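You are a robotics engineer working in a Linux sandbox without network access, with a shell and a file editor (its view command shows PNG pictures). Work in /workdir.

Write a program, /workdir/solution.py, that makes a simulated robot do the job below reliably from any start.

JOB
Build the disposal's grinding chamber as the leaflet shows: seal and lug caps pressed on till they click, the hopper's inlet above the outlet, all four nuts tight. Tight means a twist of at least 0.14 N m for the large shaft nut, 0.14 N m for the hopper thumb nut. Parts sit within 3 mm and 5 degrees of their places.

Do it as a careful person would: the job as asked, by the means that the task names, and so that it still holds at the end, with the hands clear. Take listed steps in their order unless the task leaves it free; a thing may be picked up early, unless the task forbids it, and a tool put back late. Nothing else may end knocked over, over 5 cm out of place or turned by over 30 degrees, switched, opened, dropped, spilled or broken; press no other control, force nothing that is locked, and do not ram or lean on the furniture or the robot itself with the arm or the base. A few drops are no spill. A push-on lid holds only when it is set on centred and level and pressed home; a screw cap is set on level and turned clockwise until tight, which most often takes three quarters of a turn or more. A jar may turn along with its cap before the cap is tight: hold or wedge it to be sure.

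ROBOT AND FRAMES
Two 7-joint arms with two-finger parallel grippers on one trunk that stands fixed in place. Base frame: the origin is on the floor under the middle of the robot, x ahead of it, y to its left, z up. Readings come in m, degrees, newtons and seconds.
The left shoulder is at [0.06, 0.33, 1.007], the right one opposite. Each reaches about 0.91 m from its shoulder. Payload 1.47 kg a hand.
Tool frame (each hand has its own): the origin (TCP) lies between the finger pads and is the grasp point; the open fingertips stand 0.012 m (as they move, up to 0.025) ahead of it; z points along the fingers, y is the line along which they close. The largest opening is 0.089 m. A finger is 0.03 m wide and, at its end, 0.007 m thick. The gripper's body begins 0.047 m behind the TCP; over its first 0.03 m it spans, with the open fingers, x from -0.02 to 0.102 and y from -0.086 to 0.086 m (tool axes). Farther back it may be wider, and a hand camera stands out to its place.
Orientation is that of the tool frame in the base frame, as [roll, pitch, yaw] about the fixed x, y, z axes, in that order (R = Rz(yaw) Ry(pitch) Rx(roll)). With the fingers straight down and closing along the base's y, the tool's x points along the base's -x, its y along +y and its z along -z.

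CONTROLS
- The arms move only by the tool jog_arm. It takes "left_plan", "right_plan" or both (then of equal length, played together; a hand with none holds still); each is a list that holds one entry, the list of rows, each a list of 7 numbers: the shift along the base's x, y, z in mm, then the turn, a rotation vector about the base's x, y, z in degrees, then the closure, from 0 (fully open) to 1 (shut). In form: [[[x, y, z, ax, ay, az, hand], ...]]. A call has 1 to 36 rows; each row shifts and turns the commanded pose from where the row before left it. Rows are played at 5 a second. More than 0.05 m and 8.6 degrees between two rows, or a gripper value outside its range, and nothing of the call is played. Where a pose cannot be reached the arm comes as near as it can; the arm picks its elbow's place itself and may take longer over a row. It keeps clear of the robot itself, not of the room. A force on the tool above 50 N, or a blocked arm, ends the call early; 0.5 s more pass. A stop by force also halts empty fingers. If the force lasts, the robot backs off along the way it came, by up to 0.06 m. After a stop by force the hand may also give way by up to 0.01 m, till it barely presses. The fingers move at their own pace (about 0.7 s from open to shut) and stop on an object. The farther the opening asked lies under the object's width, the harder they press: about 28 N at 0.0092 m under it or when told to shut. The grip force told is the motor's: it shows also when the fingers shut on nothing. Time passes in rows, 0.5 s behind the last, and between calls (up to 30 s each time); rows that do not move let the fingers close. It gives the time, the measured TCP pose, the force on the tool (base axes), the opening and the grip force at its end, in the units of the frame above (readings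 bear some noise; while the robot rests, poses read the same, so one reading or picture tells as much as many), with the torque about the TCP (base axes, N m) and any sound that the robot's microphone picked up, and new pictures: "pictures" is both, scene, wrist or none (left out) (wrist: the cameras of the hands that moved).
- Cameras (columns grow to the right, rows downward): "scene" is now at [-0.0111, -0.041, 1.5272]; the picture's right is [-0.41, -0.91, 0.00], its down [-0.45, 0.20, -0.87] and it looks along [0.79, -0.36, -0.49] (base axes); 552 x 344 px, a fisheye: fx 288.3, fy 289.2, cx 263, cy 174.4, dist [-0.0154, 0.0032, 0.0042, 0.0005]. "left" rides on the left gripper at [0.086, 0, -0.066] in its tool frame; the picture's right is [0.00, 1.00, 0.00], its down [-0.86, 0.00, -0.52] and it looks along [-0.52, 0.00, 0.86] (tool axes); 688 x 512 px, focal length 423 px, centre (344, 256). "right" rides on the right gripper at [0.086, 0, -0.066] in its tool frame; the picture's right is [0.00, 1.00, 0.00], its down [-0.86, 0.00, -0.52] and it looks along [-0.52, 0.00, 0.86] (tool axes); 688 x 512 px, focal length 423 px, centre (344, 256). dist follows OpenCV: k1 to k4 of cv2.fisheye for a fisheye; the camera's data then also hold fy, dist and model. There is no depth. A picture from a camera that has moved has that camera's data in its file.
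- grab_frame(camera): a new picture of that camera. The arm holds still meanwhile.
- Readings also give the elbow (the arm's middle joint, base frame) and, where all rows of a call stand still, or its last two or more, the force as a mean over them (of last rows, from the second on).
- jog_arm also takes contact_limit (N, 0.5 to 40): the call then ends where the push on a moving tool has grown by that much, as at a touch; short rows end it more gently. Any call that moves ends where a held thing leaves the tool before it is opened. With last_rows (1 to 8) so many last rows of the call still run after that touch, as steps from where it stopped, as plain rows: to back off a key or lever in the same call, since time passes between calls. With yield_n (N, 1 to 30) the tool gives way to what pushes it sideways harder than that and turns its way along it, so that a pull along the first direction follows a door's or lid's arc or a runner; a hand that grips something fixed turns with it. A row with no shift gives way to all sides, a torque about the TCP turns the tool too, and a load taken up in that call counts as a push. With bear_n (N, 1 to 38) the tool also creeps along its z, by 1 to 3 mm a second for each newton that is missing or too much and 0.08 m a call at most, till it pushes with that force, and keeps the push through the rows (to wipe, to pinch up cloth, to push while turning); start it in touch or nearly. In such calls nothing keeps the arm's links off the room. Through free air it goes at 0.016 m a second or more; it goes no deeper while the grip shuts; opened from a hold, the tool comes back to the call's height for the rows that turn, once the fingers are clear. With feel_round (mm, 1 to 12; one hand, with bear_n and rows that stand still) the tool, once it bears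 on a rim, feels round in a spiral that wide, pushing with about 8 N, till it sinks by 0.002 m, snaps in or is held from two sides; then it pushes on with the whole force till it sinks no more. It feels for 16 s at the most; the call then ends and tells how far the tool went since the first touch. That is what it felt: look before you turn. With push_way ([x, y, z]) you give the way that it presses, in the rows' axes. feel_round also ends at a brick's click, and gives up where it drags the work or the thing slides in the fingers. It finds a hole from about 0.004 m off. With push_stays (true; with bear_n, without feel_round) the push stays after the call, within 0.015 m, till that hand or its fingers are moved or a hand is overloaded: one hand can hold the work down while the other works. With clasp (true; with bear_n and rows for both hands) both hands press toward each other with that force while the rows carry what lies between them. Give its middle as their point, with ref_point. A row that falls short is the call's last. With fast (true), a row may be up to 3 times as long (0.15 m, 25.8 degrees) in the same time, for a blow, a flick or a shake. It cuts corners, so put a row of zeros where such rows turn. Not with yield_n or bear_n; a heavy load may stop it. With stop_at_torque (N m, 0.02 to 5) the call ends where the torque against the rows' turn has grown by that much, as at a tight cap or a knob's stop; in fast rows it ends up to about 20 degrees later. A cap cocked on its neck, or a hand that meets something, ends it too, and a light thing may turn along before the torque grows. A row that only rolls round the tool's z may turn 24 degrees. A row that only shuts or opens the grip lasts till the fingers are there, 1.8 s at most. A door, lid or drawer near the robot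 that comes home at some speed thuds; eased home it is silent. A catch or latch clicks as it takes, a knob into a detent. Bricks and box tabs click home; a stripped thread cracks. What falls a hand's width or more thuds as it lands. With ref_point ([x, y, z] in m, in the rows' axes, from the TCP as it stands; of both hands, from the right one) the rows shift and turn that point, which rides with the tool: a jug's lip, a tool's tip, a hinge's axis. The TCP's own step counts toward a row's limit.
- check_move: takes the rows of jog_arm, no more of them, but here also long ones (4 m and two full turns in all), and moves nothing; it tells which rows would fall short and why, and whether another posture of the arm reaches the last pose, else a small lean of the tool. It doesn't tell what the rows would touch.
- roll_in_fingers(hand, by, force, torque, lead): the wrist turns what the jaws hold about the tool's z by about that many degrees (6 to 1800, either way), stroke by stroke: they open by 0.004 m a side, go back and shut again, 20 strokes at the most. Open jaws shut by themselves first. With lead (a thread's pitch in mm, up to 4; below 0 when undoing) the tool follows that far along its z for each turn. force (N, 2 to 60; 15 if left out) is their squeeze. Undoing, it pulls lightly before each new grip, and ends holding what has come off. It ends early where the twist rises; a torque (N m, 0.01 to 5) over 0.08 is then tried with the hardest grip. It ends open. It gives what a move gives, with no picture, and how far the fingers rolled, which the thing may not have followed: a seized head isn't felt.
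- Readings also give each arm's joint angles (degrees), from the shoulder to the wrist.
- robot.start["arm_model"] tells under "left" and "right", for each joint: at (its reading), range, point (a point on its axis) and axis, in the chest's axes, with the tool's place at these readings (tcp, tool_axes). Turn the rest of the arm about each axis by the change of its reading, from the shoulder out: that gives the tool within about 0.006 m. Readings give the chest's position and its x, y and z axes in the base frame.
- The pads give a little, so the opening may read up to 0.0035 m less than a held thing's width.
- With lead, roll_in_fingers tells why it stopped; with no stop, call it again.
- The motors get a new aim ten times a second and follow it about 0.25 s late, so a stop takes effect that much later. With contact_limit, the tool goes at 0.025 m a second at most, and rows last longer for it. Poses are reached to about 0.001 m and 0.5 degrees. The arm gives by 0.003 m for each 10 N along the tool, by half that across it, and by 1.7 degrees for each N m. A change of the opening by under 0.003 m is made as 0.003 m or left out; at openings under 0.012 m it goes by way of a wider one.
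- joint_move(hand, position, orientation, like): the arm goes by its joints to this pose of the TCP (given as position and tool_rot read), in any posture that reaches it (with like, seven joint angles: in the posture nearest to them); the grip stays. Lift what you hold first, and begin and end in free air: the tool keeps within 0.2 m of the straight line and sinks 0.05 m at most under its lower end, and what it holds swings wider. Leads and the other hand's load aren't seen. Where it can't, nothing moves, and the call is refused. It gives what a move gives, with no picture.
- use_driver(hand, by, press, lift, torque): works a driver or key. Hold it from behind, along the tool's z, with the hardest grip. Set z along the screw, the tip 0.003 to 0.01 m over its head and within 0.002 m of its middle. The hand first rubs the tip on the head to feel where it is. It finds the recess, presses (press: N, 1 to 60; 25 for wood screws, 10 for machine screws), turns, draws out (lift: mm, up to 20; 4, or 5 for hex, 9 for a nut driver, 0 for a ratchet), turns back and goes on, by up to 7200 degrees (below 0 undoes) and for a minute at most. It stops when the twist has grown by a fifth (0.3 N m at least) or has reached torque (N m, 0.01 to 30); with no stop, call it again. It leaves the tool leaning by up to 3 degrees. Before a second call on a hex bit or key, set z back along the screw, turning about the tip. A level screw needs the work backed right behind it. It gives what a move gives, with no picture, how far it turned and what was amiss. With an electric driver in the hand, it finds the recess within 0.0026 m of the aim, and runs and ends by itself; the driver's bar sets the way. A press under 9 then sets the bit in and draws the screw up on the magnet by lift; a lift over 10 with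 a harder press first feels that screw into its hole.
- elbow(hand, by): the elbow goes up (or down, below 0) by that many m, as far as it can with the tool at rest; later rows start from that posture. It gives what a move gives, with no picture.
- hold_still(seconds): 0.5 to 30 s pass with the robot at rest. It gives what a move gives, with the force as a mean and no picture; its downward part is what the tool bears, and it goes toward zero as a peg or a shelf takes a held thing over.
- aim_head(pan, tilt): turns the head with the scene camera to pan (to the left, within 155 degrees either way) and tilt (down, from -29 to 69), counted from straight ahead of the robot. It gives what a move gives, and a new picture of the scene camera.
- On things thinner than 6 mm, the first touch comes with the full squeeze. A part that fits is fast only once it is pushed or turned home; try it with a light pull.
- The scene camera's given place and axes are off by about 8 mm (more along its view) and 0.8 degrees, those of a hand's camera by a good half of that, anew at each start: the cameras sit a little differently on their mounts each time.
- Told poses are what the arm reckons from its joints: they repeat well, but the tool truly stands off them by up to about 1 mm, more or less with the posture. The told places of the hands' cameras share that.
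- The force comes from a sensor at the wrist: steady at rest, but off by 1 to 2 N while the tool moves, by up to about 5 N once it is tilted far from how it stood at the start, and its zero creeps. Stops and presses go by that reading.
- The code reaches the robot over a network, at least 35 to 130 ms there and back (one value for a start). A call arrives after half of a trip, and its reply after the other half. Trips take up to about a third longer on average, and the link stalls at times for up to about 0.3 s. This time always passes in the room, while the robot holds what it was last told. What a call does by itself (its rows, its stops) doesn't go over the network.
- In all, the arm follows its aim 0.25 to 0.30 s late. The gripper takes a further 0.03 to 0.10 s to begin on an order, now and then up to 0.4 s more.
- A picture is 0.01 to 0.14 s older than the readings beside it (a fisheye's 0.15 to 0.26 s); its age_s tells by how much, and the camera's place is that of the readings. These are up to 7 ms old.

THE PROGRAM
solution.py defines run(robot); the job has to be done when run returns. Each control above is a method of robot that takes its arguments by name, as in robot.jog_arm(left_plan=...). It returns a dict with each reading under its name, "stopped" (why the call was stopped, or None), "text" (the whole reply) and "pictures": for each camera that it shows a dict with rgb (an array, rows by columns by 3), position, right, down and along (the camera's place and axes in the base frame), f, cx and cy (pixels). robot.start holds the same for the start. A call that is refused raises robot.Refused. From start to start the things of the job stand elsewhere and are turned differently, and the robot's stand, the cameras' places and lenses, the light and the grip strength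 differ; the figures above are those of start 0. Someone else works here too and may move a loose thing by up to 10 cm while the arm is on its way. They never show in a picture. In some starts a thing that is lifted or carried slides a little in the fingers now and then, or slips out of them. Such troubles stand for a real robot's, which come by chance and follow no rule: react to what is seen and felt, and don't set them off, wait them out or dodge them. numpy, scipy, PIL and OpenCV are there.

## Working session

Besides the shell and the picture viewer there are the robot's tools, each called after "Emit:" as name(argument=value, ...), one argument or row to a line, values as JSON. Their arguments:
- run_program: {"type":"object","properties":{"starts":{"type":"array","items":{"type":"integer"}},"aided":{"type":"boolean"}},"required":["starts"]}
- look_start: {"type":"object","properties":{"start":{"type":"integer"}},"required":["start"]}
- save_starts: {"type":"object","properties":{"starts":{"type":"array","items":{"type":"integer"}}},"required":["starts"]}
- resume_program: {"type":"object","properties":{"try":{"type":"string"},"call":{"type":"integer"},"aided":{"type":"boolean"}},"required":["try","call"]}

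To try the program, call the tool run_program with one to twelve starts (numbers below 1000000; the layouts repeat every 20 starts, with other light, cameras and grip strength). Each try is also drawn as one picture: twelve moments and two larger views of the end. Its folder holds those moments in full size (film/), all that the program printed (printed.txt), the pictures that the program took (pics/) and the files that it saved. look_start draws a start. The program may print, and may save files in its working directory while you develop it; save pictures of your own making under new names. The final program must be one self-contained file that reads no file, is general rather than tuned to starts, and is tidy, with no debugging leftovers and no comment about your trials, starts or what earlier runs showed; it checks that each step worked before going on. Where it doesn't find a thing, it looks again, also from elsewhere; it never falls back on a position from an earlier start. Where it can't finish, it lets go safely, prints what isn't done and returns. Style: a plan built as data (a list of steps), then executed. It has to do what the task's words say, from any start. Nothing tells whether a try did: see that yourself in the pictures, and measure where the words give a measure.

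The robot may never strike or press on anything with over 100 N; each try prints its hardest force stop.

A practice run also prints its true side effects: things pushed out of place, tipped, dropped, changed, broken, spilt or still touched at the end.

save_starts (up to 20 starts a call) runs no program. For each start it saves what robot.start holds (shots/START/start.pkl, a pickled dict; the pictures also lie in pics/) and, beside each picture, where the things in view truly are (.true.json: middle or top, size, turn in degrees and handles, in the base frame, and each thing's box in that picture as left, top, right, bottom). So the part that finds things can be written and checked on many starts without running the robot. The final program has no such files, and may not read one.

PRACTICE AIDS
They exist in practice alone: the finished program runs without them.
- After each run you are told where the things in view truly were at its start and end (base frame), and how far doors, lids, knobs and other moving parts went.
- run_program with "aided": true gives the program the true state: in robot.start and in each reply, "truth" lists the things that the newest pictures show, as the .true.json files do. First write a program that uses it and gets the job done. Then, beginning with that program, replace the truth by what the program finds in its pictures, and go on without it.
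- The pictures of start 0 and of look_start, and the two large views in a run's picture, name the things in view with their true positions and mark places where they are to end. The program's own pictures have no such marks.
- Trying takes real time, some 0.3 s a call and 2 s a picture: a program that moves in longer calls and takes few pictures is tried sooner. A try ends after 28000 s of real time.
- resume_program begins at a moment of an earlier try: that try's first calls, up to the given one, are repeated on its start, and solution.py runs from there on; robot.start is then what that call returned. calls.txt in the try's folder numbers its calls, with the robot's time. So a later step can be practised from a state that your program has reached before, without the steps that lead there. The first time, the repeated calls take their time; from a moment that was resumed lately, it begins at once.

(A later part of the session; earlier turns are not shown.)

```bash
cd /workdir; ls; wc -l src/*; cat src/g_build.py
```

```text
dev
pics
runs
shots
solution.py
src
start0
  199 src/a_geometry.py
  139 src/b_catalogue.py
  156 src/c_vision.py
  170 src/d_arm.py
  251 src/e_bench.py
  207 src/f_work.py
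  483 src/g_build.py
 1605 total


# ---------------------------------------------------------------- screwing a nut on

SNUG, ENOUGH, TIGHT = 0.11, 0.16, 0.2     # N m; the job asks for 0.14
GIVE = 0.06                     # mm that the hand yields between strokes for each newton that pushes it aside


class Wrench:
    """A hand that turns a nut on its thread, stroke by stroke between two azimuths."""

    def __init__(self, arm, grip, pitch, seat, height, low, high):
        self.arm, self.grip, self.pitch = arm, grip, pitch
        self.seat, self.height = seat, height       # the height of the seat, and that of the nut over it as its turns tell
        self.middle, self.span = (low + high) / 2, high - low
        self.wide = grip.width + 5

    def roll(self, angle, opening):
        count = int(abs(angle) / 23) + 1
        return [self.arm.row(self.pitch * angle / count / 360 * UP, angle / count * UP, opening)] * count + [self.arm.row(opening=opening)]

    def wind_back(self):
        arm = self.arm
        level_with_nut = self.seat + max(0, self.height) + self.grip.tips + fingertips(self.grip.width)
        shift = [*arm.reading("force")[:2] * GIVE, level_with_nut - arm.pose[2, 3]]
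        return [arm.row(opening=self.wide), arm.row(shift, opening=self.wide),
                *self.roll(self.span / 2 - wrap(yaw_of(arm.pose) - self.middle), self.wide)]

    def run_down(self):
        """Makes a few quick strokes, and tells whether the nut has come snug."""
        arm = self.arm
        arm.asked = self.grip.width - 4
        rows, onward = self.wind_back(), [arm.row(), *self.roll(-self.span, arm.asked)]
        again = [arm.row(opening=self.wide), *self.roll(self.span, self.wide), *onward]
        repeats = (ROWS - 1 - len(rows) - len(onward)) // len(again)
        stopped = arm.play([*rows, *onward, *again * repeats, arm.row()], stop_at_torque=SNUG)
        print(f"[{self.height:.1f} M{arm.reading('moment')[2]:.2f} F{norm(arm.reading('force')):.0f}]" if stopped else ".", end="")  # dbg
        if stopped and "torque" not in stopped:
            raise Trouble(stopped)
        if not stopped and not arm.grips:
            raise Trouble("the nut is not between the fingers")
        self.height -= self.pitch * self.span * (repeats + 1) / (1 + bool(stopped)) / 360
        return bool(stopped)

    def tighten(self):
        """Turns on in small steps, and tells the greatest twist that was read at rest."""
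        arm = self.arm
        arm.play(self.wind_back())
        zero, most = arm.reading("moment")[2], 0.0
        arm.open_to(self.grip.width - 12)
        print("{", end="")  # dbg
        for _ in range(int(min(self.span, 60) / 3)):
            arm.play([arm.row(turn=-3 * UP)])
            most = max(most, arm.reading("moment")[2] - zero)
            print(round(100 * (arm.reading("moment")[2] - zero)), end=" ")  # dbg
            if most >= TIGHT:
                break
        print("}", end="")  # dbg
        return most

    def screw(self):
        self.arm.play([self.arm.row(-0.5 * UP), *self.roll(-self.span, self.arm.asked)], stop_at_torque=2 * SNUG)
        while self.height > -6 * self.pitch:
            if self.run_down():
                for wanted in (TIGHT, TIGHT, ENOUGH, ENOUGH):
                    if (twist := self.tighten()) >= wanted:
                        print(" stroke", round(self.span))  # dbg
                        return
                    if twist < SNUG / 2:
                        break
        raise Trouble("the nut does not get tight")


# ---------------------------------------------------------------- the steps

SEATED = 2.5                    # the job allows 3
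SHAFT_GRIP = Grip(12.4, 12, slack=16)


@dataclass
class Survey:
    """Find a tray to one side of the motor, and its parts."""
    side: float
    tray: Kind
    parts: list
    attempts = 2

    def __str__(self):
        return f"finding the {self.tray.name}"

    def do(self, builder):
        builder.survey(self.side, self.tray, self.parts)


@dataclass
class Chore:
    """Something that is done to the motor as a whole."""
    text: str
    do: object
    attempts = 3

    def __str__(self):
        return self.text


@dataclass
class Mount:
    """Put a part on. Heights count from its seat, which is given in the frame of the motor or of the fitted `guide`."""
    kind: Kind
    seat: np.ndarray
    entry: float                # the height at which it begins to slide over something
    rests: float = 0.0          # the height up to which it may stay before it is pressed, screwed or let fall
    guide: Kind = MOTOR
    snaps: float = 0.0          # the force with which it is pressed on till it clicks
    pitch: float = 0.0          # of its thread
    drop: float = 0.0           # the height at which the fingers have to let it go
    blind: bool = False         # whether it hides its seat, which is then looked at beforehand
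    attempts = 8

    def __str__(self):
        return f"fitting a {self.kind.name}"

    def do(self, builder):
        builder.mount(self)


class Builder(Mover):
    def __init__(self, robot):
        super().__init__(robot)
        self.home = None                        # where the motor stood, if it has been drawn nearer
        self.part, self.fast = None, False      # the part that is being fitted, and whether it needs no more pressing or screwing

    def carry_out(self, step):
        """Does a step. After a mishap it frees the hand, looks where things are now, and goes on from there."""
        for attempt in range(step.attempts):
            try:
                if attempt:
                    self.recover(step)
                return step.do(self)
            except Trouble as trouble:
                print(f"While {step}: {trouble}.")
        raise Trouble("it went wrong too often")

    def release(self, step):
        """Frees the hand that was at work. A part that is down on its seat stays there."""
        if arm := self.active:
            if arm.load and self.over_seat(step) and self.height(step) <= step.rests + 2:
                arm.load = None
            self.free_hand(arm)

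    def recover(self, step):
        self.release(step)
        near = self.part and apart(self.part.pose, self.seat(step)) < 60
        if self.motor:
            self.relocate(self.motor, self.arms[1])
        if self.part and not (near and self.locate(self.arms[1], step)):
            self.relocate(self.part)

    def withdraw(self, step):
        try:
            self.release(step)
            self.clear_hands()
        except Trouble as trouble:
            print(f"The hands are not clear: {trouble}.")

    # where the part is to go

    def guide(self, step):
        return next(thing for thing in (self.motor, *self.fitted) if thing.kind is step.guide)

    def seat(self, step):
        guide = self.guide(step)
        return (guide.pose if guide.kind.period else frame(guide.place, self.motor.pose[:3, :3])) @ step.seat

    def height(self, step):
        return self.part.place[2] - self.seat(step)[2, 3]

    def over_seat(self, step):
        return apart(self.part.pose, self.seat(step)) < SEATED

    def seated(self, step):
        return self.fast and self.over_seat(step) and self.height(step) < SEATED + step.drop

    def examine(self, thing, view, turns=(0,)):
        """A thing that has hardly moved, as a picture shows it; it may have made one of the turns."""
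        slack, others = [1, 1, 0.5, 0, 0, 2 * bool(thing.kind.period)], self.things(thing)
        starts = [thing.pose @ level(yaw=turn) for turn in turns] + search(thing.kind, view, thing.place, 6, [yaw_of(thing.pose)])
        return max((fit(thing.kind, pose, [view], slack, others, (4, 3, 2, 1.5, 1, 1)) for pose in starts), key=lambda seen: seen.score)

    def track(self, guide, view):
        """Updates the pose of the motor or a fitted part from a picture, and tells whether it is still about where it was."""
        seen = self.examine(guide, view, (-7, -3.5, 0, 3.5, 7) if guide.kind is FLYWHEEL else (0,))
        print("  track", guide.kind.name.split()[-1], (seen.place - guide.place).round(1), round(wrap(yaw_of(seen.pose) - yaw_of(guide.pose)), 1), round(seen.score, 2))  # dbg
        if seen.score < 0.4:
            return False
        riders = {MOTOR: self.fitted, FLYWHEEL: [t for t in self.fitted if t.kind in (LUG, CAP)]}.get(guide.kind, [])
        for rider in riders:
            rider.pose = seen.pose @ inv(guide.pose) @ rider.pose
        guide.pose = seen.pose
        return True

    def sight(self, guide, view):
        if not self.track(guide, view):
            raise Trouble(f"the {guide.kind.name} is no longer where it was")

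    def locate(self, arm, step):
        """Looks for the part on or over its seat, from several sides if need be, and tells whether it is there."""
        part, tilt = self.part, 5 * bool(step.drop)
        slack = [0.5, 0.5, 4, tilt, tilt, 3 * bool(part.kind.period)]
        for turn in (None, 0, 60, -60):
            view = arm.look() if turn is None else self.overlook(arm, self.seat(step)[:3, 3], 230, turn)
            self.track(self.guide(step), view)
            seat = self.seat(step)
            for height in np.arange(0, step.entry, 5):
                seen = fit(part.kind, shifted(seat, height * UP), [view], slack, self.things(part), WIDE)
                if seen.score > 0.5 and apart(seen.pose, seat) < SEATED:
                    print("  CONFIRM", turn or "", (seen.place - seat[:3, 3]).round(1), round(wrap(yaw_of(seen.pose) - yaw_of(seat)), 1), round(tilt_of(seen.pose), 1) or "", round(seen.score, 2))  # dbg
                    part.pose = seen.pose
                    return True
        return False

    # fitting a part

    def mount(self, step):
        if not self.part:
            self.part = min((t for t in self.loose if t.kind is step.kind), key=lambda t: apart(t.pose, self.motor.pose))
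            self.fast = not (step.pitch or step.snaps)
        if not self.seated(step) and not (self.locate(self.put_on(step), step) and self.seated(step)):
            raise Trouble("it does not show on its seat")
        self.part.pose = level(self.part.place - self.height(step) * UP, yaw_of(self.part.pose))
        self.loose.remove(self.part)
        self.fitted.append(self.part)
        self.part = None

    def put_on(self, step):
        """Brings the part onto its seat, makes it fast and lets go. Returns the arm that did it."""
        part, strokes = self.part, self.strokes(step) if step.pitch else {}
        facing = {arm: high for arm, (_, high) in strokes.items()}
        goal, lift = shifted(self.seat(step), step.drop * UP), step.entry + HOVER - step.drop
        arm = (self.take_again if self.over_seat(step) else self.fetch)(step, goal, lift, facing)
        if not self.over_seat(step) or self.height(step) > step.rests + 2:
            self.insert(arm, step)
        if step.pitch:
            arm.load = None
            Wrench(arm, step.kind.grip, step.pitch, self.seat(step)[2, 3], self.height(step), *strokes[arm]).screw()
        if step.snaps:
            self.press(arm, step)
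        self.fast = True
        self.let_go(arm, part.kind.grip)
        return arm

    def fetch(self, step, goal, lift, facing):
        route = self.prepare(self.part, goal, lift, facing)
        if step.blind:
            self.travel(route.arm, shifted(goal @ route.give, (lift + 20) * UP), step.kind.grip.wide)
            self.sight(self.guide(step), route.arm.look())
        self.pick(self.part, route)
        return route.arm

    def take_again(self, step, goal, lift, facing):
        """Takes hold of a part that is on the way down to its seat."""
        grip, route = step.kind.grip, self.route(self.part, goal, lift, step.kind.grip.lean, facing, goal)
        if not (arm := route.arm):
            raise Trouble("it is out of reach")
        height = self.height(step)
        self.travel(arm, shifted(self.seat(step) @ route.give, max(step.entry + HOVER, height + 20) * UP), grip.wide - 2)
        self.track(self.guide(step), arm.look())
        self.take_hold(arm, shifted(self.seat(step) @ route.give, height * UP), grip)
        arm.load, arm.hold, arm.taken, arm.clicked = self.part, inv(route.give), None, False
        arm.settle()
        return arm

    def insert(self, arm, step):
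        def lower(limit):
            arm.feel(shifted(arm.pose, (step.drop - 3 - self.height(step)) * UP), 1.8, limit)

        arm.clicked = False
        self.travel(arm, shifted(self.seat(step), (step.entry + HOVER) * UP) @ inv(arm.hold))
        for _ in range(2):
            self.gauge(arm, view := arm.look())
            if not step.blind:
                self.sight(self.guide(step), view)
            tool = self.seat(step) @ inv(arm.hold)
            arm.glide(shifted(tool, (step.entry + 3) * UP), 4)
            arm.feel(shifted(tool, (step.drop - 3) * UP), 1.8)
            print("  down", (self.part.place - self.seat(step)[:3, 3]).round(1), round(arm.reading("force")[2]))  # dbg
            if self.height(step) > step.rests + 1:
                lower(6)
                print("  again", (self.part.place - self.seat(step)[:3, 3]).round(1), round(arm.reading("force")[2]))  # dbg
            if self.height(step) > step.rests + 2 and arm.grips:
                arm.play([arm.row()] * 3, bear_n=8, feel_round=3, push_way=[0, 0, -1])
                print("  FELT", (self.part.place - self.seat(step)[:3, 3]).round(1), arm.reading("force"))  # dbg
                lower(4)
            missed = step.blind and self.height(step) < step.rests / 2 - 2
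            if self.height(step) <= step.rests + 2 and arm.grips and not missed:
                return
            arm.feel(shifted(arm.pose, (step.entry + HOVER - self.height(step)) * UP), 3, 9)
        raise Trouble("it does not go on")

    def press(self, arm, step):
        """Presses the held part on till it clicks. A soft one is let go and pressed on its top."""
        grip = step.kind.grip
        if grip.soft:
            self.let_go(arm, grip, step.kind.shape.high + 4)
            arm.open_to(grip.width - 15)
        start = arm.pose
        for more in (0, 5, 10):
            arm.feel(shifted(start, -40 * UP), 1.5, step.snaps + more)
            print("  press", more, arm.clicked, round(arm.pose[2, 3] - self.seat(step)[2, 3] - fingertips(arm.opening), 1), round(arm.reading("force")[2]))  # dbg
            if grip.soft or not arm.clicked:
                arm.glide(start, 3)
            if arm.clicked:
                return
        raise Trouble("it does not click")

    def strokes(self, step):
        """For each arm that can turn a nut on its seat, the azimuths between which it can."""
        seat, grip, strokes = self.seat(step), step.kind.grip, {}
        for arm in self.arms:
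            azimuths = arm.radial(seat[:3, 3]) + np.arange(-178, 179, 4)
            tools = [frame(seat[:3, 3]) @ grasp(grip, azimuth, 0) for azimuth in azimuths]
            free = np.isfinite(self.strain(arm, tools, grip.wide - 2, step.entry + HOVER, self.things(self.part)))
            runs = np.flatnonzero(np.diff(np.r_[0, free, 0])).reshape(-1, 2)
            if len(runs) and np.diff(runs).max() > 4:
                first, last = runs[np.diff(runs).argmax()]
                middle, half = (azimuths[first] + azimuths[last - 1]) / 2, min(57, (azimuths[last - 1] - azimuths[first]) / 2)
                strokes[arm] = middle - half, middle + half
        if not strokes:
            raise Trouble("no hand has room to turn it")
        return strokes

    def true_up(self):
        """Turns the flywheel, which has play on its shaft, back by a cap, and then each lug by itself."""
        (wheel,), caps, lugs = ([t for t in self.fitted if t.kind is kind] for kind in (FLYWHEEL, CAP, LUG))
        arm = self.arms[1]
        for _ in range(5):
            view = self.overlook(arm, wheel.place, 200, wrap(yaw_of(self.motor.pose) + 90 - arm.radial(wheel.place), 180))
            self.sight(self.motor, view)
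            self.sight(wheel, view)
            for lug in lugs:
                lug.pose = self.examine(lug, view, range(-12, 13, 6)).pose
            askew = {t: wrap(yaw_of(t.pose) - yaw_of(self.motor.pose), t.kind.period) for t in (wheel, *lugs)}
            print("  askew", np.round(list(askew.values()), 1))  # dbg
            if not (thing := next((t for t in askew if abs(askew[t]) > 2.2), None)):
                return
            self.twiddle(arm, min(caps, key=lambda cap: apart(cap.pose, arm.pose)) if thing is wheel else thing, thing.place, -askew[thing])
        raise Trouble("they stay askew")

    def twiddle(self, arm, part, pivot, angle):
        """Takes hold of a fitted part and turns it about a pivot."""
        grip = part.kind.grip
        tools = [level(part.place, yaw_of(self.motor.pose if part.kind is CAP else part.pose)) @ grasp(grip, azimuth, 0) for azimuth in (0, 180)]
        tool = tools[self.strain(arm, tools, grip.wide, 30, self.things()).argmin()]
        self.travel(arm, shifted(tool, 35 * UP), grip.wide)
        self.take_hold(arm, tool, grip)
        arm.glide(level(pivot, angle) @ level(-pivot) @ arm.pose, 1)
        self.let_go(arm, grip)

    # the motor as a whole

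    def needs(self, motor):
        """The arms and the places of their tools that are the hardest to reach, for a pose of the motor."""
        nuts = [(self.arms[1], motor @ stud @ shifted(grasp(THUMB_NUT.grip, 0, 0), 35 * UP)) for stud in STUDS]
        arm = self.nearest_arm(next(t for t in self.loose if t.kind is GASKET).place)
        return nuts + [(arm, frame(motor[:3, 3] + 45 * UP) @ grasp(GASKET.grip, arm.radial(motor[:3, 3]) - 90, 0, 1))]

    def comfortable(self, motors, margin):
        fine = np.ones(len(motors), bool)
        for column in zip(*map(self.needs, motors)):
            arm = column[0][0]
            places = [pose[:3, 3] + (REACH_MARGIN + margin) * heading(arm.radial(pose[:3, 3])) for _, pose in column]
            fine &= arm.reaches([frame(place, attitude(arm.radial(place))) for place in places])
        return fine

    def draw_motor(self):
        """Pulls the motor by its shaft until the hands reach all its studs."""
        for _ in range(3):
            if self.comfortable([self.motor.pose], 2)[0]:
                return
            back = bearing(-self.motor.place)
            shifts = np.array([far * heading(back + aside) for far in range(15, 181, 5) for aside in range(-60, 61, 6)])
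            shifts = shifts[self.comfortable([shifted(self.motor.pose, shift) for shift in shifts], 10)]
            if not len(shifts):
                break
            base = Shape(*[solid for solid in MOTOR.shape.solids if solid.rough])
            gaps = np.min([self.clearance(base, [shifted(self.motor.pose, share * shift + 8 * UP) for shift in shifts],
                                          self.things(self.motor), 8) for share in (0.5, 1)], 0)
            best = (norm(shifts, axis=1) + 15 * (8 - gaps)).argmin()
            print("DRAW", shifts[best].round(), gaps[best].round())  # dbg
            self.pull(self.arms[1], shifts[best])
        raise Trouble("the motor's studs are out of reach")

    def pull(self, arm, shift):
        grip = SHAFT_GRIP
        tools = [frame(self.motor.place) @ grasp(grip, bearing(shift) + side * turn, lean)
                 for lean in range(0, 31, 5) for turn in (90, 105, 120, 135) for side in (-1, 1)]
        costs = self.strain(arm, tools, grip.wide, 50, self.things()) + np.arange(len(tools))
        if not np.isfinite(costs).any():
            raise Trouble("the motor is out of reach")
        on_shaft = inv(self.motor.pose) @ tools[costs.argmin()]
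        self.travel(arm, shifted(self.motor.pose @ on_shaft, 50 * UP), grip.wide)
        self.sight(self.motor, arm.look())
        self.take_hold(arm, self.motor.pose @ on_shaft, grip)
        self.home = self.motor.place if self.home is None else self.home
        arm.glide(shifted(arm.pose, shift * (1 + 2 / norm(shift))), 4)
        self.let_go(arm, grip, 50)
        self.move_motor(shifted(self.motor.pose, shift))
        self.relocate(self.motor, arm)
        print("  motor", (self.motor.place - self.home).round(1), round(yaw_of(self.motor.pose), 1))  # dbg

    def return_motor(self):
        for _ in range(3):
            if self.home is None or norm(way := (self.home - self.motor.place) * (1, 1, 0)) < 25:
                return
            print("RETURN", way.round(1), round(yaw_of(self.motor.pose), 1))  # dbg
            self.push(way / norm(way), norm(way))
        raise Trouble("the motor is not back in its place")

    def push(self, ahead, distance):
        """Pushes the motor with shut fingers, low on its body so that it can't tip, and without bearing down on it."""
        point = self.motor.place + (55 - FLANGE) * UP - 70 * ahead
        tools = [frame(point - fingertips(0) * axes[:, 2], axes) for axes in (attitude(bearing(ahead), lean) for lean in range(55, 86, 2))]
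        costs = {arm: sum(self.strain(arm, [shifted(tool, -back * ahead) for tool in tools], 0, 0, self.things()) for back in (5, 55))
                 for arm in self.arms}
        arm = min(costs, key=lambda arm: costs[arm].min() + 20 * (arm is not self.active))
        if not np.isfinite(costs[arm]).any():
            raise Trouble("no hand has room to push the motor")
        touch = tools[costs[arm].argmin()]
        print("   lean", arm.side, round(180 - tilt_of(touch)), np.isfinite(costs[arm]).sum(), costs[arm].min().round())  # dbg
        self.travel(arm, shifted(touch, -55 * ahead), 0)
        if arm.feel(shifted(touch, 15 * ahead), 4):
            start, zero = arm.pose, arm.reading("force")
            print("  touch", (arm.pose[:3, 3] - touch[:3, 3]).round(1), end=" ")  # dbg
            for _ in range(int(distance / 5) + 2):
                force = arm.reading("force") - zero
                print(f"{force @ ahead:.0f}/{force[2]:.0f}", end=" ")  # dbg
                if norm(force) > 30 or arm.play([arm.row(5 * ahead + np.clip(0.15 * (force[2] + 2), -1, 1) * UP)]):
                    break
            self.move_motor(shifted(self.motor.pose, apart(arm.pose, start) * ahead))
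        for _ in range(2):
            arm.play(arm.rows_to(shifted(arm.pose, -30 * ahead), 8))
        self.relocate(self.motor, arm)
        print("  back", (self.motor.place - self.home).round(1), round(yaw_of(self.motor.pose), 1))  # dbg

    def clear_hands(self):
        for arm in self.arms:
            self.rest(arm)


# ---------------------------------------------------------------- the plan

PLAN = [
    Chore("finding the motor", Builder.find_motor),
    Survey(-90, PARTS_TRAY, [RING, FLYWHEEL, SEAL, SPACER, SHAFT_NUT, CAP, CAP, LUG, LUG, THUMB_NUT, THUMB_NUT, THUMB_NUT]),
    Survey(90, HOPPER_TRAY, [GASKET, HOPPER]),
    Chore("drawing the motor within reach", Builder.draw_motor),
    Mount(SEAL, level(), entry=50, rests=9, snaps=30),
    Mount(SPACER, level(9 * UP), entry=41),
    Mount(FLYWHEEL, level(19 * UP), entry=31),
    Mount(SHAFT_NUT, level(40 * UP), entry=10, rests=8.5, pitch=1.25),
    *[Mount(LUG, shifted(pin, 4 * UP), entry=15, guide=FLYWHEEL) for pin in PINS],
    *[Mount(CAP, shifted(pin, 13.5 * UP), entry=5.5, rests=2.5, guide=FLYWHEEL, snaps=16) for pin in PINS],
    Chore("truing up the flywheel and its lugs", Builder.true_up),
    Mount(RING, level(), entry=51),
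    Mount(GASKET, level(), entry=51, rests=32.5, drop=32, guide=RING),
    Mount(HOPPER, level(8 * UP), entry=43, blind=True),
    *[Mount(THUMB_NUT, shifted(stud, 13 * UP), entry=13, rests=7, pitch=1.0, blind=True) for stud in STUDS],
    Chore("pushing the motor back to its place", Builder.return_motor),
    Chore("clearing the hands", Builder.clear_hands),
]


def run(robot):
    builder = Builder(robot)
    for number, step in enumerate(PLAN):
        try:
            builder.carry_out(step)
        except Trouble as trouble:
            print(f"Stopped while {step}: {trouble}.")
            print("Not done: " + "; ".join(map(str, PLAN[number:])) + ".")
            builder.withdraw(step)
            return
    print("The grinding chamber is built.")
```

```bash
cd /workdir; cat src/f_work.py; cat src/b_catalogue.py
```

```text
# ---------------------------------------------------------------- moving parts about

REACH_MARGIN = 8.0
HOVER = 8.0


def grasp(grip, azimuth, lean, side=0):
    """The pose of the tool on a part, in the part's frame."""
    axes, lean = attitude(azimuth, lean), np.radians(lean)
    end = side * grip.offset * axes[:, 1] + (grip.tips + FINGER * np.sin(lean)) * UP + 4 * np.tan(lean) * heading(azimuth)
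    return frame(end - fingertips(grip.width) * axes[:, 2], axes)


@dataclass
class Route:
    """How to take a part to a pose: the tool's pose on the part, in the part's frame, when it takes it and when it lets go."""
    cost: float
    arm: Arm = None
    take: np.ndarray = None
    give: np.ndarray = None


class Mover(Bench):
    berth = None                # where the last part was picked up

    def strain(self, arm, tools, opening, lift, obstacles):
        """How awkward each pose of the tool is; infinite where it can't be reached or the hand has no room."""
        tools = np.array(tools)
        joints, fine = arm.solve(tools)
        fine &= arm.reaches([shifted(t, lift * UP + REACH_MARGIN * heading(arm.radial(t[:3, 3]))) for t in tools])
        costs = np.full(len(tools), np.inf)
        if fine.any():
            tools, roll = tools[fine], abs(joints[fine, 6])
            gaps = self.clearance(hand_kind(round(opening), True).shape, [shifted(t, 2.5 * UP) for t in tools], obstacles, 4.0)
            aside = arm.outward * (tools[:, :3, :3] @ WRIST) @ heading(arm.radial(tools[0, :3, 3]) + 90)
            costs[fine] = np.where(gaps > 1.5, 3 * (4 - gaps), np.inf) + 0.02 * roll + 0.1 * (roll - 120).clip(0) + 0.1 * aside.clip(0)
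        return costs

    def route(self, part, goal, lift, most_lean, facing=None, start=None):
        """The easiest way to take a part to the goal pose. `facing` names the arms that may, and their azimuths there."""
        grip, start = part.kind.grip, part.pose if start is None else start
        starts = np.arange(0, 360, grip.step)
        others, opening, best = self.things(part), grip.wide, Route(np.inf)
        for arm in facing or self.arms:
            if max(norm(pose[:2, 3] - arm.shoulder[:2]) for pose in (start, goal)) > 880:
                continue
            ends = np.array([facing[arm] - yaw_of(goal)]) if facing else starts
            misfit = np.where(abs(wrap(starts[:, None] - ends, part.kind.period)) > 1, np.inf, 0) if part.kind.period else 0
            for lean in np.arange(0, most_lean + 1, 5):
                base = lean + 40 * (not arm.calibrated) + 20 * (arm is not self.nearest_arm(start[:3, 3]))
                for side in ((-1, 1) if grip.offset else (0,)) if base < best.cost else ():
                    takes, gives = ([grasp(grip, a, lean, side) for a in angles] for angles in (starts, ends))
                    taking = self.strain(arm, start @ takes, opening, 40, [*others, Thing(part.kind, start)])
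                    if np.isfinite(taking).any():
                        costs = base + misfit + taking[:, None] + self.strain(arm, goal @ gives, opening - 2, lift, others)
                        i, j = np.unravel_index(costs.argmin(), costs.shape)
                        if costs[i, j] < best.cost:
                            best = Route(costs[i, j], arm, takes[i], gives[j])
        return best

    def free_spots(self, part):
        """Places on the trays where a part can be set down, the easiest to reach first."""
        spots = [apply(tray.pose, np.array([x, y, TRAY_FLOOR])) for tray in self.trays
                 for x in range(-90, 91, 30) for y in range(-120, 121, 30)]
        if part.shape.radius > 55:
            spots += [apply(tray.pose, RACK) for tray in self.trays if tray.kind is HOPPER_TRAY]
        room = Shape(Round(min(part.shape.radius, 70) + 2, 2, 30), Round(min(part.shape.radius + 25, 70), 9, 30))
        spots = [spot for spot in spots if self.clearance(room, level(spot), self.things(part))[0] > 0
                 and all(norm(spot[:2] - other.place[:2]) > part.shape.radius + 15 for other in self.loose if other is not part)]
        return sorted(spots, key=lambda spot: norm(spot - self.nearest_arm(spot).shoulder) + 0.3 * norm(spot - part.place))

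    def prepare(self, part, goal, lift, facing):
        """A route for a part to the goal. If no one grasp will do, the part is first set down nearer."""
        if not (route := self.route(part, goal, lift, part.kind.grip.lean, facing)).arm:
            stage, first = self.staging(part, goal, lift, facing)
            self.pick(part, first)
            self.set_down(first.arm, stage)
            if not (route := self.route(part, goal, lift, part.kind.grip.lean, facing)).arm:
                raise Trouble(f"the {part.kind.name} is out of reach")
        if not route.arm.calibrated:
            self.calibrate(route.arm, self.motor)
        return route

    def staging(self, part, goal, lift, facing):
        spots = self.free_spots(part)
        for spot in spots[:3] + spots[3::6]:
            options = []
            for yaw in np.arange(0, part.kind.period or 1, 30):
                stage = level(spot, yaw_of(goal) + yaw)
                if self.clearance(part.shape, shifted(stage, 2 * UP), self.things(part))[0] > 1:
                    onward = self.route(part, goal, lift, part.kind.grip.lean, facing, stage)
                    if onward.arm and (first := self.route(part, stage, 40, 25)).arm:
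                        options.append((first.cost + onward.cost, stage, first))
            if options:
                return min(options, key=lambda option: option[0])[1:]
        raise Trouble(f"the {part.kind.name} is out of reach")

    def spot(self, part, view, reach):
        """Updates the pose of a loose part that should be about where it was."""
        yaw = yaw_of(part.pose)
        found = self.detect(part.kind, view, part.place, reach, but=(part,), yaws=yaw + np.arange(-6, 7, 3) * bool(part.kind.period))
        if not found or abs(wrap(yaw_of(found.pose) - yaw)) > 15:
            raise Trouble(f"the {part.kind.name} is no longer where it was")
        print("  spot", (found.place - part.place).round(2), round(wrap(yaw_of(found.pose) - yaw), 1), round(found.score, 2))  # dbg
        part.pose = found.pose

    def pick(self, part, route):
        arm, grip = route.arm, part.kind.grip
        print("PICK", part.kind.name, arm.side, "cost", round(route.cost, 1), "lean", round(180 - tilt_of(route.take)), "az", round(yaw_of(part.pose @ route.take)), float(arm.readings["clock"]))  # dbg
        height = part.shape.high - grip.tips + 14
        self.travel(arm, self.aloft(arm, part.pose @ route.take), grip.wide)
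        self.spot(part, arm.look(), 12)
        arm.glide(shifted(part.pose @ route.take, max(height, 40) * UP))
        arm.feel(shifted(part.pose @ route.take, height * UP), 4)
        self.spot(part, arm.look(), 8)
        goal = part.pose @ route.take
        if not arm.feel(shifted(goal, (height - 10) * UP), 4) and arm.feel(goal):
            print("  touched", (arm.pose[:3, 3] - goal[:3, 3]).round(1))  # dbg
            arm.rise(1.0)
        if arm.pose[2, 3] > goal[2, 3] + 4:
            raise Trouble(f"the fingers don't get round the {part.kind.name}")
        self.shut(arm, grip)
        self.berth = self.settled(part.kind, part.pose)
        arm.load, arm.hold = part, inv(shifted(goal, (arm.pose[2, 3] - goal[2, 3]) * UP)) @ goal @ inv(route.give)
        arm.taken = None
        self.gauge(arm, arm.look())
        arm.rise(40)
        self.gauge(arm, arm.look())

    def gauge(self, arm, view):
        """Measures how the part sits in the fingers, and checks that it has not slid far in them."""
        part, kind = arm.load, arm.load.kind
        if not arm.grips:
            raise Trouble(f"the {kind.name} has slipped out of the fingers")
        squashed = arm.pose @ np.diag([1, arm.opening / kind.grip.width if kind.grip.soft else 1, 1, 1])
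        pinch = level(apply(arm.pose, (fingertips(kind.grip.width) - 4) * UP), yaw_of(arm.pose))

        def after(slide, slack):
            pose = pinch @ slide @ inv(pinch) @ squashed @ arm.hold
            return fit(kind, pose, [view], [2, 0.5, *slack, 2 * bool(kind.period)], self.things(part), WIDE, pinch)

        seen = after(np.eye(4), (0, 0.3, 0.3))
        if arm.taken:
            slid = ([after(frame(-down * UP), (2, 1.5, 2)) for down in (-3, 0, 3, 6)] if kind.big else
                    [after(frame(axes=spin([0, tilt, 0])), (0, 0.3, 8)) for tilt in (-15, 0, 15)])
            seen = max([seen, *(t for t in slid if t.support > 1.1 * seen.support)], key=lambda t: t.support)
        hold = inv(squashed) @ seen.pose
        hold = frame(hold[:3, 3], spin(unspin(hold[:3, :3])))
        arm.taken = arm.taken or Thing(kind, hold, seen.score)
        change = inv(arm.taken.pose) @ hold
        print("  firm", (hold[:3, 3] - arm.taken.place).round(1), round(tilt_of(change), 1), round(seen.score, 2))  # dbg
        if seen.score < max(0.35, 0.7 * arm.taken.score) or norm(change[:3, 3]) > (9 if kind.big else 1.6) or tilt_of(change) > 5:
            raise Trouble(f"the {kind.name} has slid in the fingers")
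        part.pose, arm.hold = arm.pose @ hold, hold

    def shut(self, arm, grip):
        """Shuts the fingers, and checks that what they hold has the right width."""
        for more in (0, 3):
            arm.open_to(grip.width - grip.squeeze - more)
            arm.settle()
            if arm.grips:
                break
        print("  grip", round(arm.opening, 1), arm.reading("finger_force"), arm.reading("force"))  # dbg
        if not (arm.grips and -2.8 - 4 * grip.soft < arm.opening - grip.width < 2.8):
            arm.open_to(grip.wide)
            raise Trouble("it is not between the fingers")

    def take_hold(self, arm, tool, grip):
        """Lowers the open fingers round something that is on the motor, and shuts them."""
        if arm.feel(tool, 3) and arm.pose[2, 3] > tool[2, 3] + 3:
            raise Trouble("the fingers don't get round it")
        self.shut(arm, grip)

    def let_go(self, arm, grip, height=30.0):
        arm.load = None
        arm.open_to(grip.wide - 2)
        arm.rise(height, 6)

    def set_down(self, arm, pose):
        part, goal = arm.load, pose @ inv(arm.hold)
        self.travel(arm, shifted(goal, 40 * UP))
        arm.feel(shifted(goal, -3 * UP))
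        self.let_go(arm, part.kind.grip)
        part.pose = pose

    def put_aside(self, arm):
        """Sets the held part down where it came from, or else on a free spot that the hand can reach as it holds it."""
        part, others = arm.load, self.things(arm.load)
        for place in [self.berth[:3, 3], *self.free_spots(part)]:
            poses = [level(place, yaw_of(self.berth) + turn) for turn in range(0, 360, 15)]
            costs = self.strain(arm, [pose @ inv(arm.hold) for pose in poses], part.kind.grip.wide, 40, others)
            costs[self.clearance(part.shape, [shifted(pose, 2 * UP) for pose in poses], others) < 0.5] = np.inf
            if np.isfinite(costs).any():
                return self.set_down(arm, poses[costs.argmin()])
        raise Trouble(f"there is no room to put the {part.kind.name} down")

    def free_hand(self, arm):
        """Draws the hand straight up from what it was at, and puts down what it still holds."""
        arm.settle()
        if not (arm.load and arm.grips):
            arm.load = None
            arm.open_to(arm.opening + 8)
        if arm.feel(self.aloft(arm, arm.pose), 4, 9) and arm.load:
            self.let_go(arm, arm.load.kind.grip)
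        if arm.load:
            self.put_aside(arm)

# ---------------------------------------------------------------- the things of the job

@dataclass(eq=False)
class Grip:
    """How a kind of part is held."""
    width: float                # opening of the fingers on it
    tips: float                 # height of the fingertips over its underside
    offset: float = 0.0         # from its axis to the wall that is pinched; 0 to hold it across
    slack: float = 10.0         # how much wider the fingers open around it
    squeeze: float = 15.0       # how far under its width they are told to shut
    lean: float = 25.0          # the most that the tool may lean
    step: float = 15.0          # the azimuths at which it can be held are multiples of this
    soft: bool = False          # whether it squashes in the fingers

    @property
    def wide(self):
        return self.width + self.slack


@dataclass(eq=False)
class Kind:
    name: str
    shape: Shape
    period: float = 0.0         # the turn after which it looks the same; 0 if it is round
    hue: float | None = None    # None if it is grey or black
    face: tuple = (0, 0, 0)     # inner radius, outer radius and height of a face that shows its colour
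    likes: tuple = (0,)         # turns after which it looks nearly the same
    grip: Grip | None = None

    @property
    def big(self):
        return self.shape.radius > 40


@dataclass(eq=False)
class Thing:
    kind: Kind
    pose: np.ndarray
    score: float = 0.0          # the share of its edges in view that the pictures show
    support: float = 0.0        # how many more of them they show than chance would

    def __post_init__(self):
        self.shape = self.kind.shape

    @property
    def place(self):
        return self.pose[:3, 3]

    def gap(self, points):
        return self.shape.gap(apply(inv(self.pose), points))


STUDS = [level(92 * heading(angle), angle) for angle in (90, 210, 330)]
PINS = [level((x, 0, 0)) for x in (-31, 31)]
FLANGE = 121.0                  # the motor's origin is the top of its flange, this far above the table
TRAY_FLOOR = 4.0
STICKS = 12.0
FINGER = 15.0                   # half of a finger's width


def ears(low, high, root):
    return [Slab(mirrored([root, (95.8, 10.5), (102.8, 4.8)]), low, high, level(yaw=yaw_of(stud)), joined=True)
            for stud in STUDS]


def pipe(radius, height, start, end):
    return Round(radius, start, end, at=frame(height * UP, spin([90, 0, 0])), show="ts", rough=True)


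def mark(radius, height, at=np.eye(4)):
    """A circle that is drawn on a face."""
    return Round(radius, height - 0.01, height, radius, at, show="t")


TRAY = [box((-125, 125), (-165, 165), (0, TRAY_FLOOR), show=""),
        *[box((121 * s, 124 * s), (-155, 155), (0, 11), show="t") for s in (-1, 1)],
        *[box((-115, 115), (160.5 * s, 163.5 * s), (0, 11), show="t") for s in (-1, 1)]]
RACK = np.array([-35.5, -90.0, STICKS])     # the middle of the two sticks on the hopper's tray


MOTOR = Kind("motor", Shape(
    Round(69.05, -5.8, 0, show="tb"), Round(49.17, 0, 3.55, 44.06, show="tbhl"),
    Round(8.7, 0, 8.8), Round(6.2, 8.8, 19, show="s"), Round(6.2, 19, 39, show=""),
    Round(4, 39, 49.2, show="s"), Round(3, 49.2, 50.1, show="t"),
    *ears(-5.8, 0, (66.7, 17.5)),
    *[solid for stud in STUDS for solid in (
        Round(8.9, 0, 8, at=stud), Round(2.85, 8, 25.3, at=stud, show="s"), Round(2.1, 25.3, 26.1, at=stud, show="t"))],
    Round(64.4, -32.2, -5.8, show="b", rough=True), Round(63.3, -103.5, -32.2, show="bs", rough=True), pipe(14.3, -18, 60, 87.5),
    box((-100, 100), (-100, 100), (-FLANGE, -103.5), show="t", rough=True)), period=360, likes=(0, 120, 240))
PARTS_TRAY = Kind("parts tray", Shape(*TRAY), period=180)
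HOPPER_TRAY = Kind("hopper tray", Shape(*TRAY, *[
    box((-65, 65), (y - 2.8, y + 2.8), (TRAY_FLOOR - STICKS, 0), at=level(RACK), show="") for y in (-35, 35)]), period=180)

SEAL = Kind("shaft seal", Shape(Round(17.9, 0, 8.8, 9.6, show="tbshl"), mark(15.6, 8.8), mark(12.9, 8.8)), hue=135, face=(10, 17.5, 9),
            grip=Grip(36, 1.5, squeeze=4, lean=0, soft=True))
SPACER = Kind("shaft spacer", Shape(Round(13, 0, 10, 6.8, show="tbshl")), hue=218, face=(8, 12, 10),
              grip=Grip(25.5, 1.5, lean=15))
FLYWHEEL = Kind("flywheel", Shape(
    Round(47, 0, 4), Round(14, 4, 20, 6.75, show="tbs"),
    *[solid for pin in PINS for solid in (Round(3.45, 4, 13, at=pin), Round(2.5, 13, 19, at=pin, show="ts"))],
    *[mark(2.6, 4, level(39 * heading(side + angle))) for side in (90, 270) for angle in range(-40, 41, 20)]),
    period=180, face=(16, 44, 4), grip=Grip(26.4, 5.5))
SHAFT_NUT = Kind("shaft nut", Shape(Round(12.3, 0, 12.1, 4.25, show="th"), Round(12.8, 3, 11.2, 5, show="bs")),
                 hue=42, face=(6, 12, 12), grip=Grip(26, 3, lean=0))
LUG = Kind("swivel lug", Shape(Round(8.5, 0, 9, 4, show="tbsl"), mark(4.5, 9), Slab(mirrored([(6.2, 5.8), (15.3, 4.15)]), 0, 9, joined=True)),
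           period=360, face=(5, 7.5, 9), grip=Grip(16.8, 1.5, lean=15, step=180))
CAP = Kind("lug cap", Shape(Round(7.45, 0, 9.15), Round(6.5, 9.15, 10, show="t")), hue=22, face=(1, 6, 10), grip=Grip(14.8, 1.5, lean=0))
RING = Kind("grind ring", Shape(Round(54, 0, 36, 50.35, show="tbshl")), face=(51.5, 53, 36),
            grip=Grip(5.5, 24.5, offset=51.2, slack=11, lean=15))
GASKET = Kind("body gasket", Shape(Round(63.7, 1.4, 8.1, 54.65, show="tbshl"), Round(63, 0, 1.4, 55.5, show="")), hue=6, face=(57, 62, 8),
              grip=Grip(10.7, -3, offset=58.5, lean=0))
HOPPER = Kind("hopper", Shape(
    Round(68, 0, 5, 55, show="tbs"), Round(58.5, 5, 60, 55, show="tbs"),
    *[Round(58.5 - 4 * k, 60 + 5.75 * (k - 1), 60 + 5.75 * k, 37.8, show="") for k in (1, 2, 3, 4)],
    Round(42.5, 83, 105, 37.8), *ears(0, 5, (65.6, 17.7)),
    *[mark(4.35, 5, stud) for stud in STUDS], pipe(10.4, 45.7, 58, 85.3)),
    period=360, face=(39, 41.5, 105), likes=(0, 120, 240), grip=Grip(83.5, 89, slack=5.5))
THUMB_NUT = Kind("thumb nut", Shape(Round(10.4, 0, 12, 3.35, show="th"), Round(10.9, 3, 11.2, 5, show="bs"), mark(6.5, 12)),
                 face=(4.5, 9.5, 12), grip=Grip(22, 3, lean=0))


def fingertips(opening):
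    """How far the fingertips stand ahead of the TCP."""
    return float(np.sqrt(52 ** 2 - (opening - 20) ** 2 / 4) - 27)


@lru_cache(None)
def hand_kind(opening, whole=False):
    tip, half = fingertips(opening), opening / 2
    fingers = [solid for s in (-1, 1) for solid in (
        box((-FINGER, FINGER), (s * half, s * (half + 7)), (tip - 17, tip)),
        box((-FINGER, FINGER), (s * half, s * (half + 13)), (tip - 45, tip - 17)),
        box((-FINGER, FINGER), (s * half, s * (half + 26)), (tip - 58, tip - 45)),
        box((-FINGER, FINGER), (s * half, s * max(64, half + 42)), (-75, tip - 58)))]
    body = [box((-20, 26), (-52, 52), (-110, -47)), Round(42, -300, -110),
            box((-57, -20), (-22, 22), (-122, -78)), box((72, 104), (-17, 17), (-100, -60))]
    return Kind("hand", Shape(*fingers, *(body if whole else [])))
```

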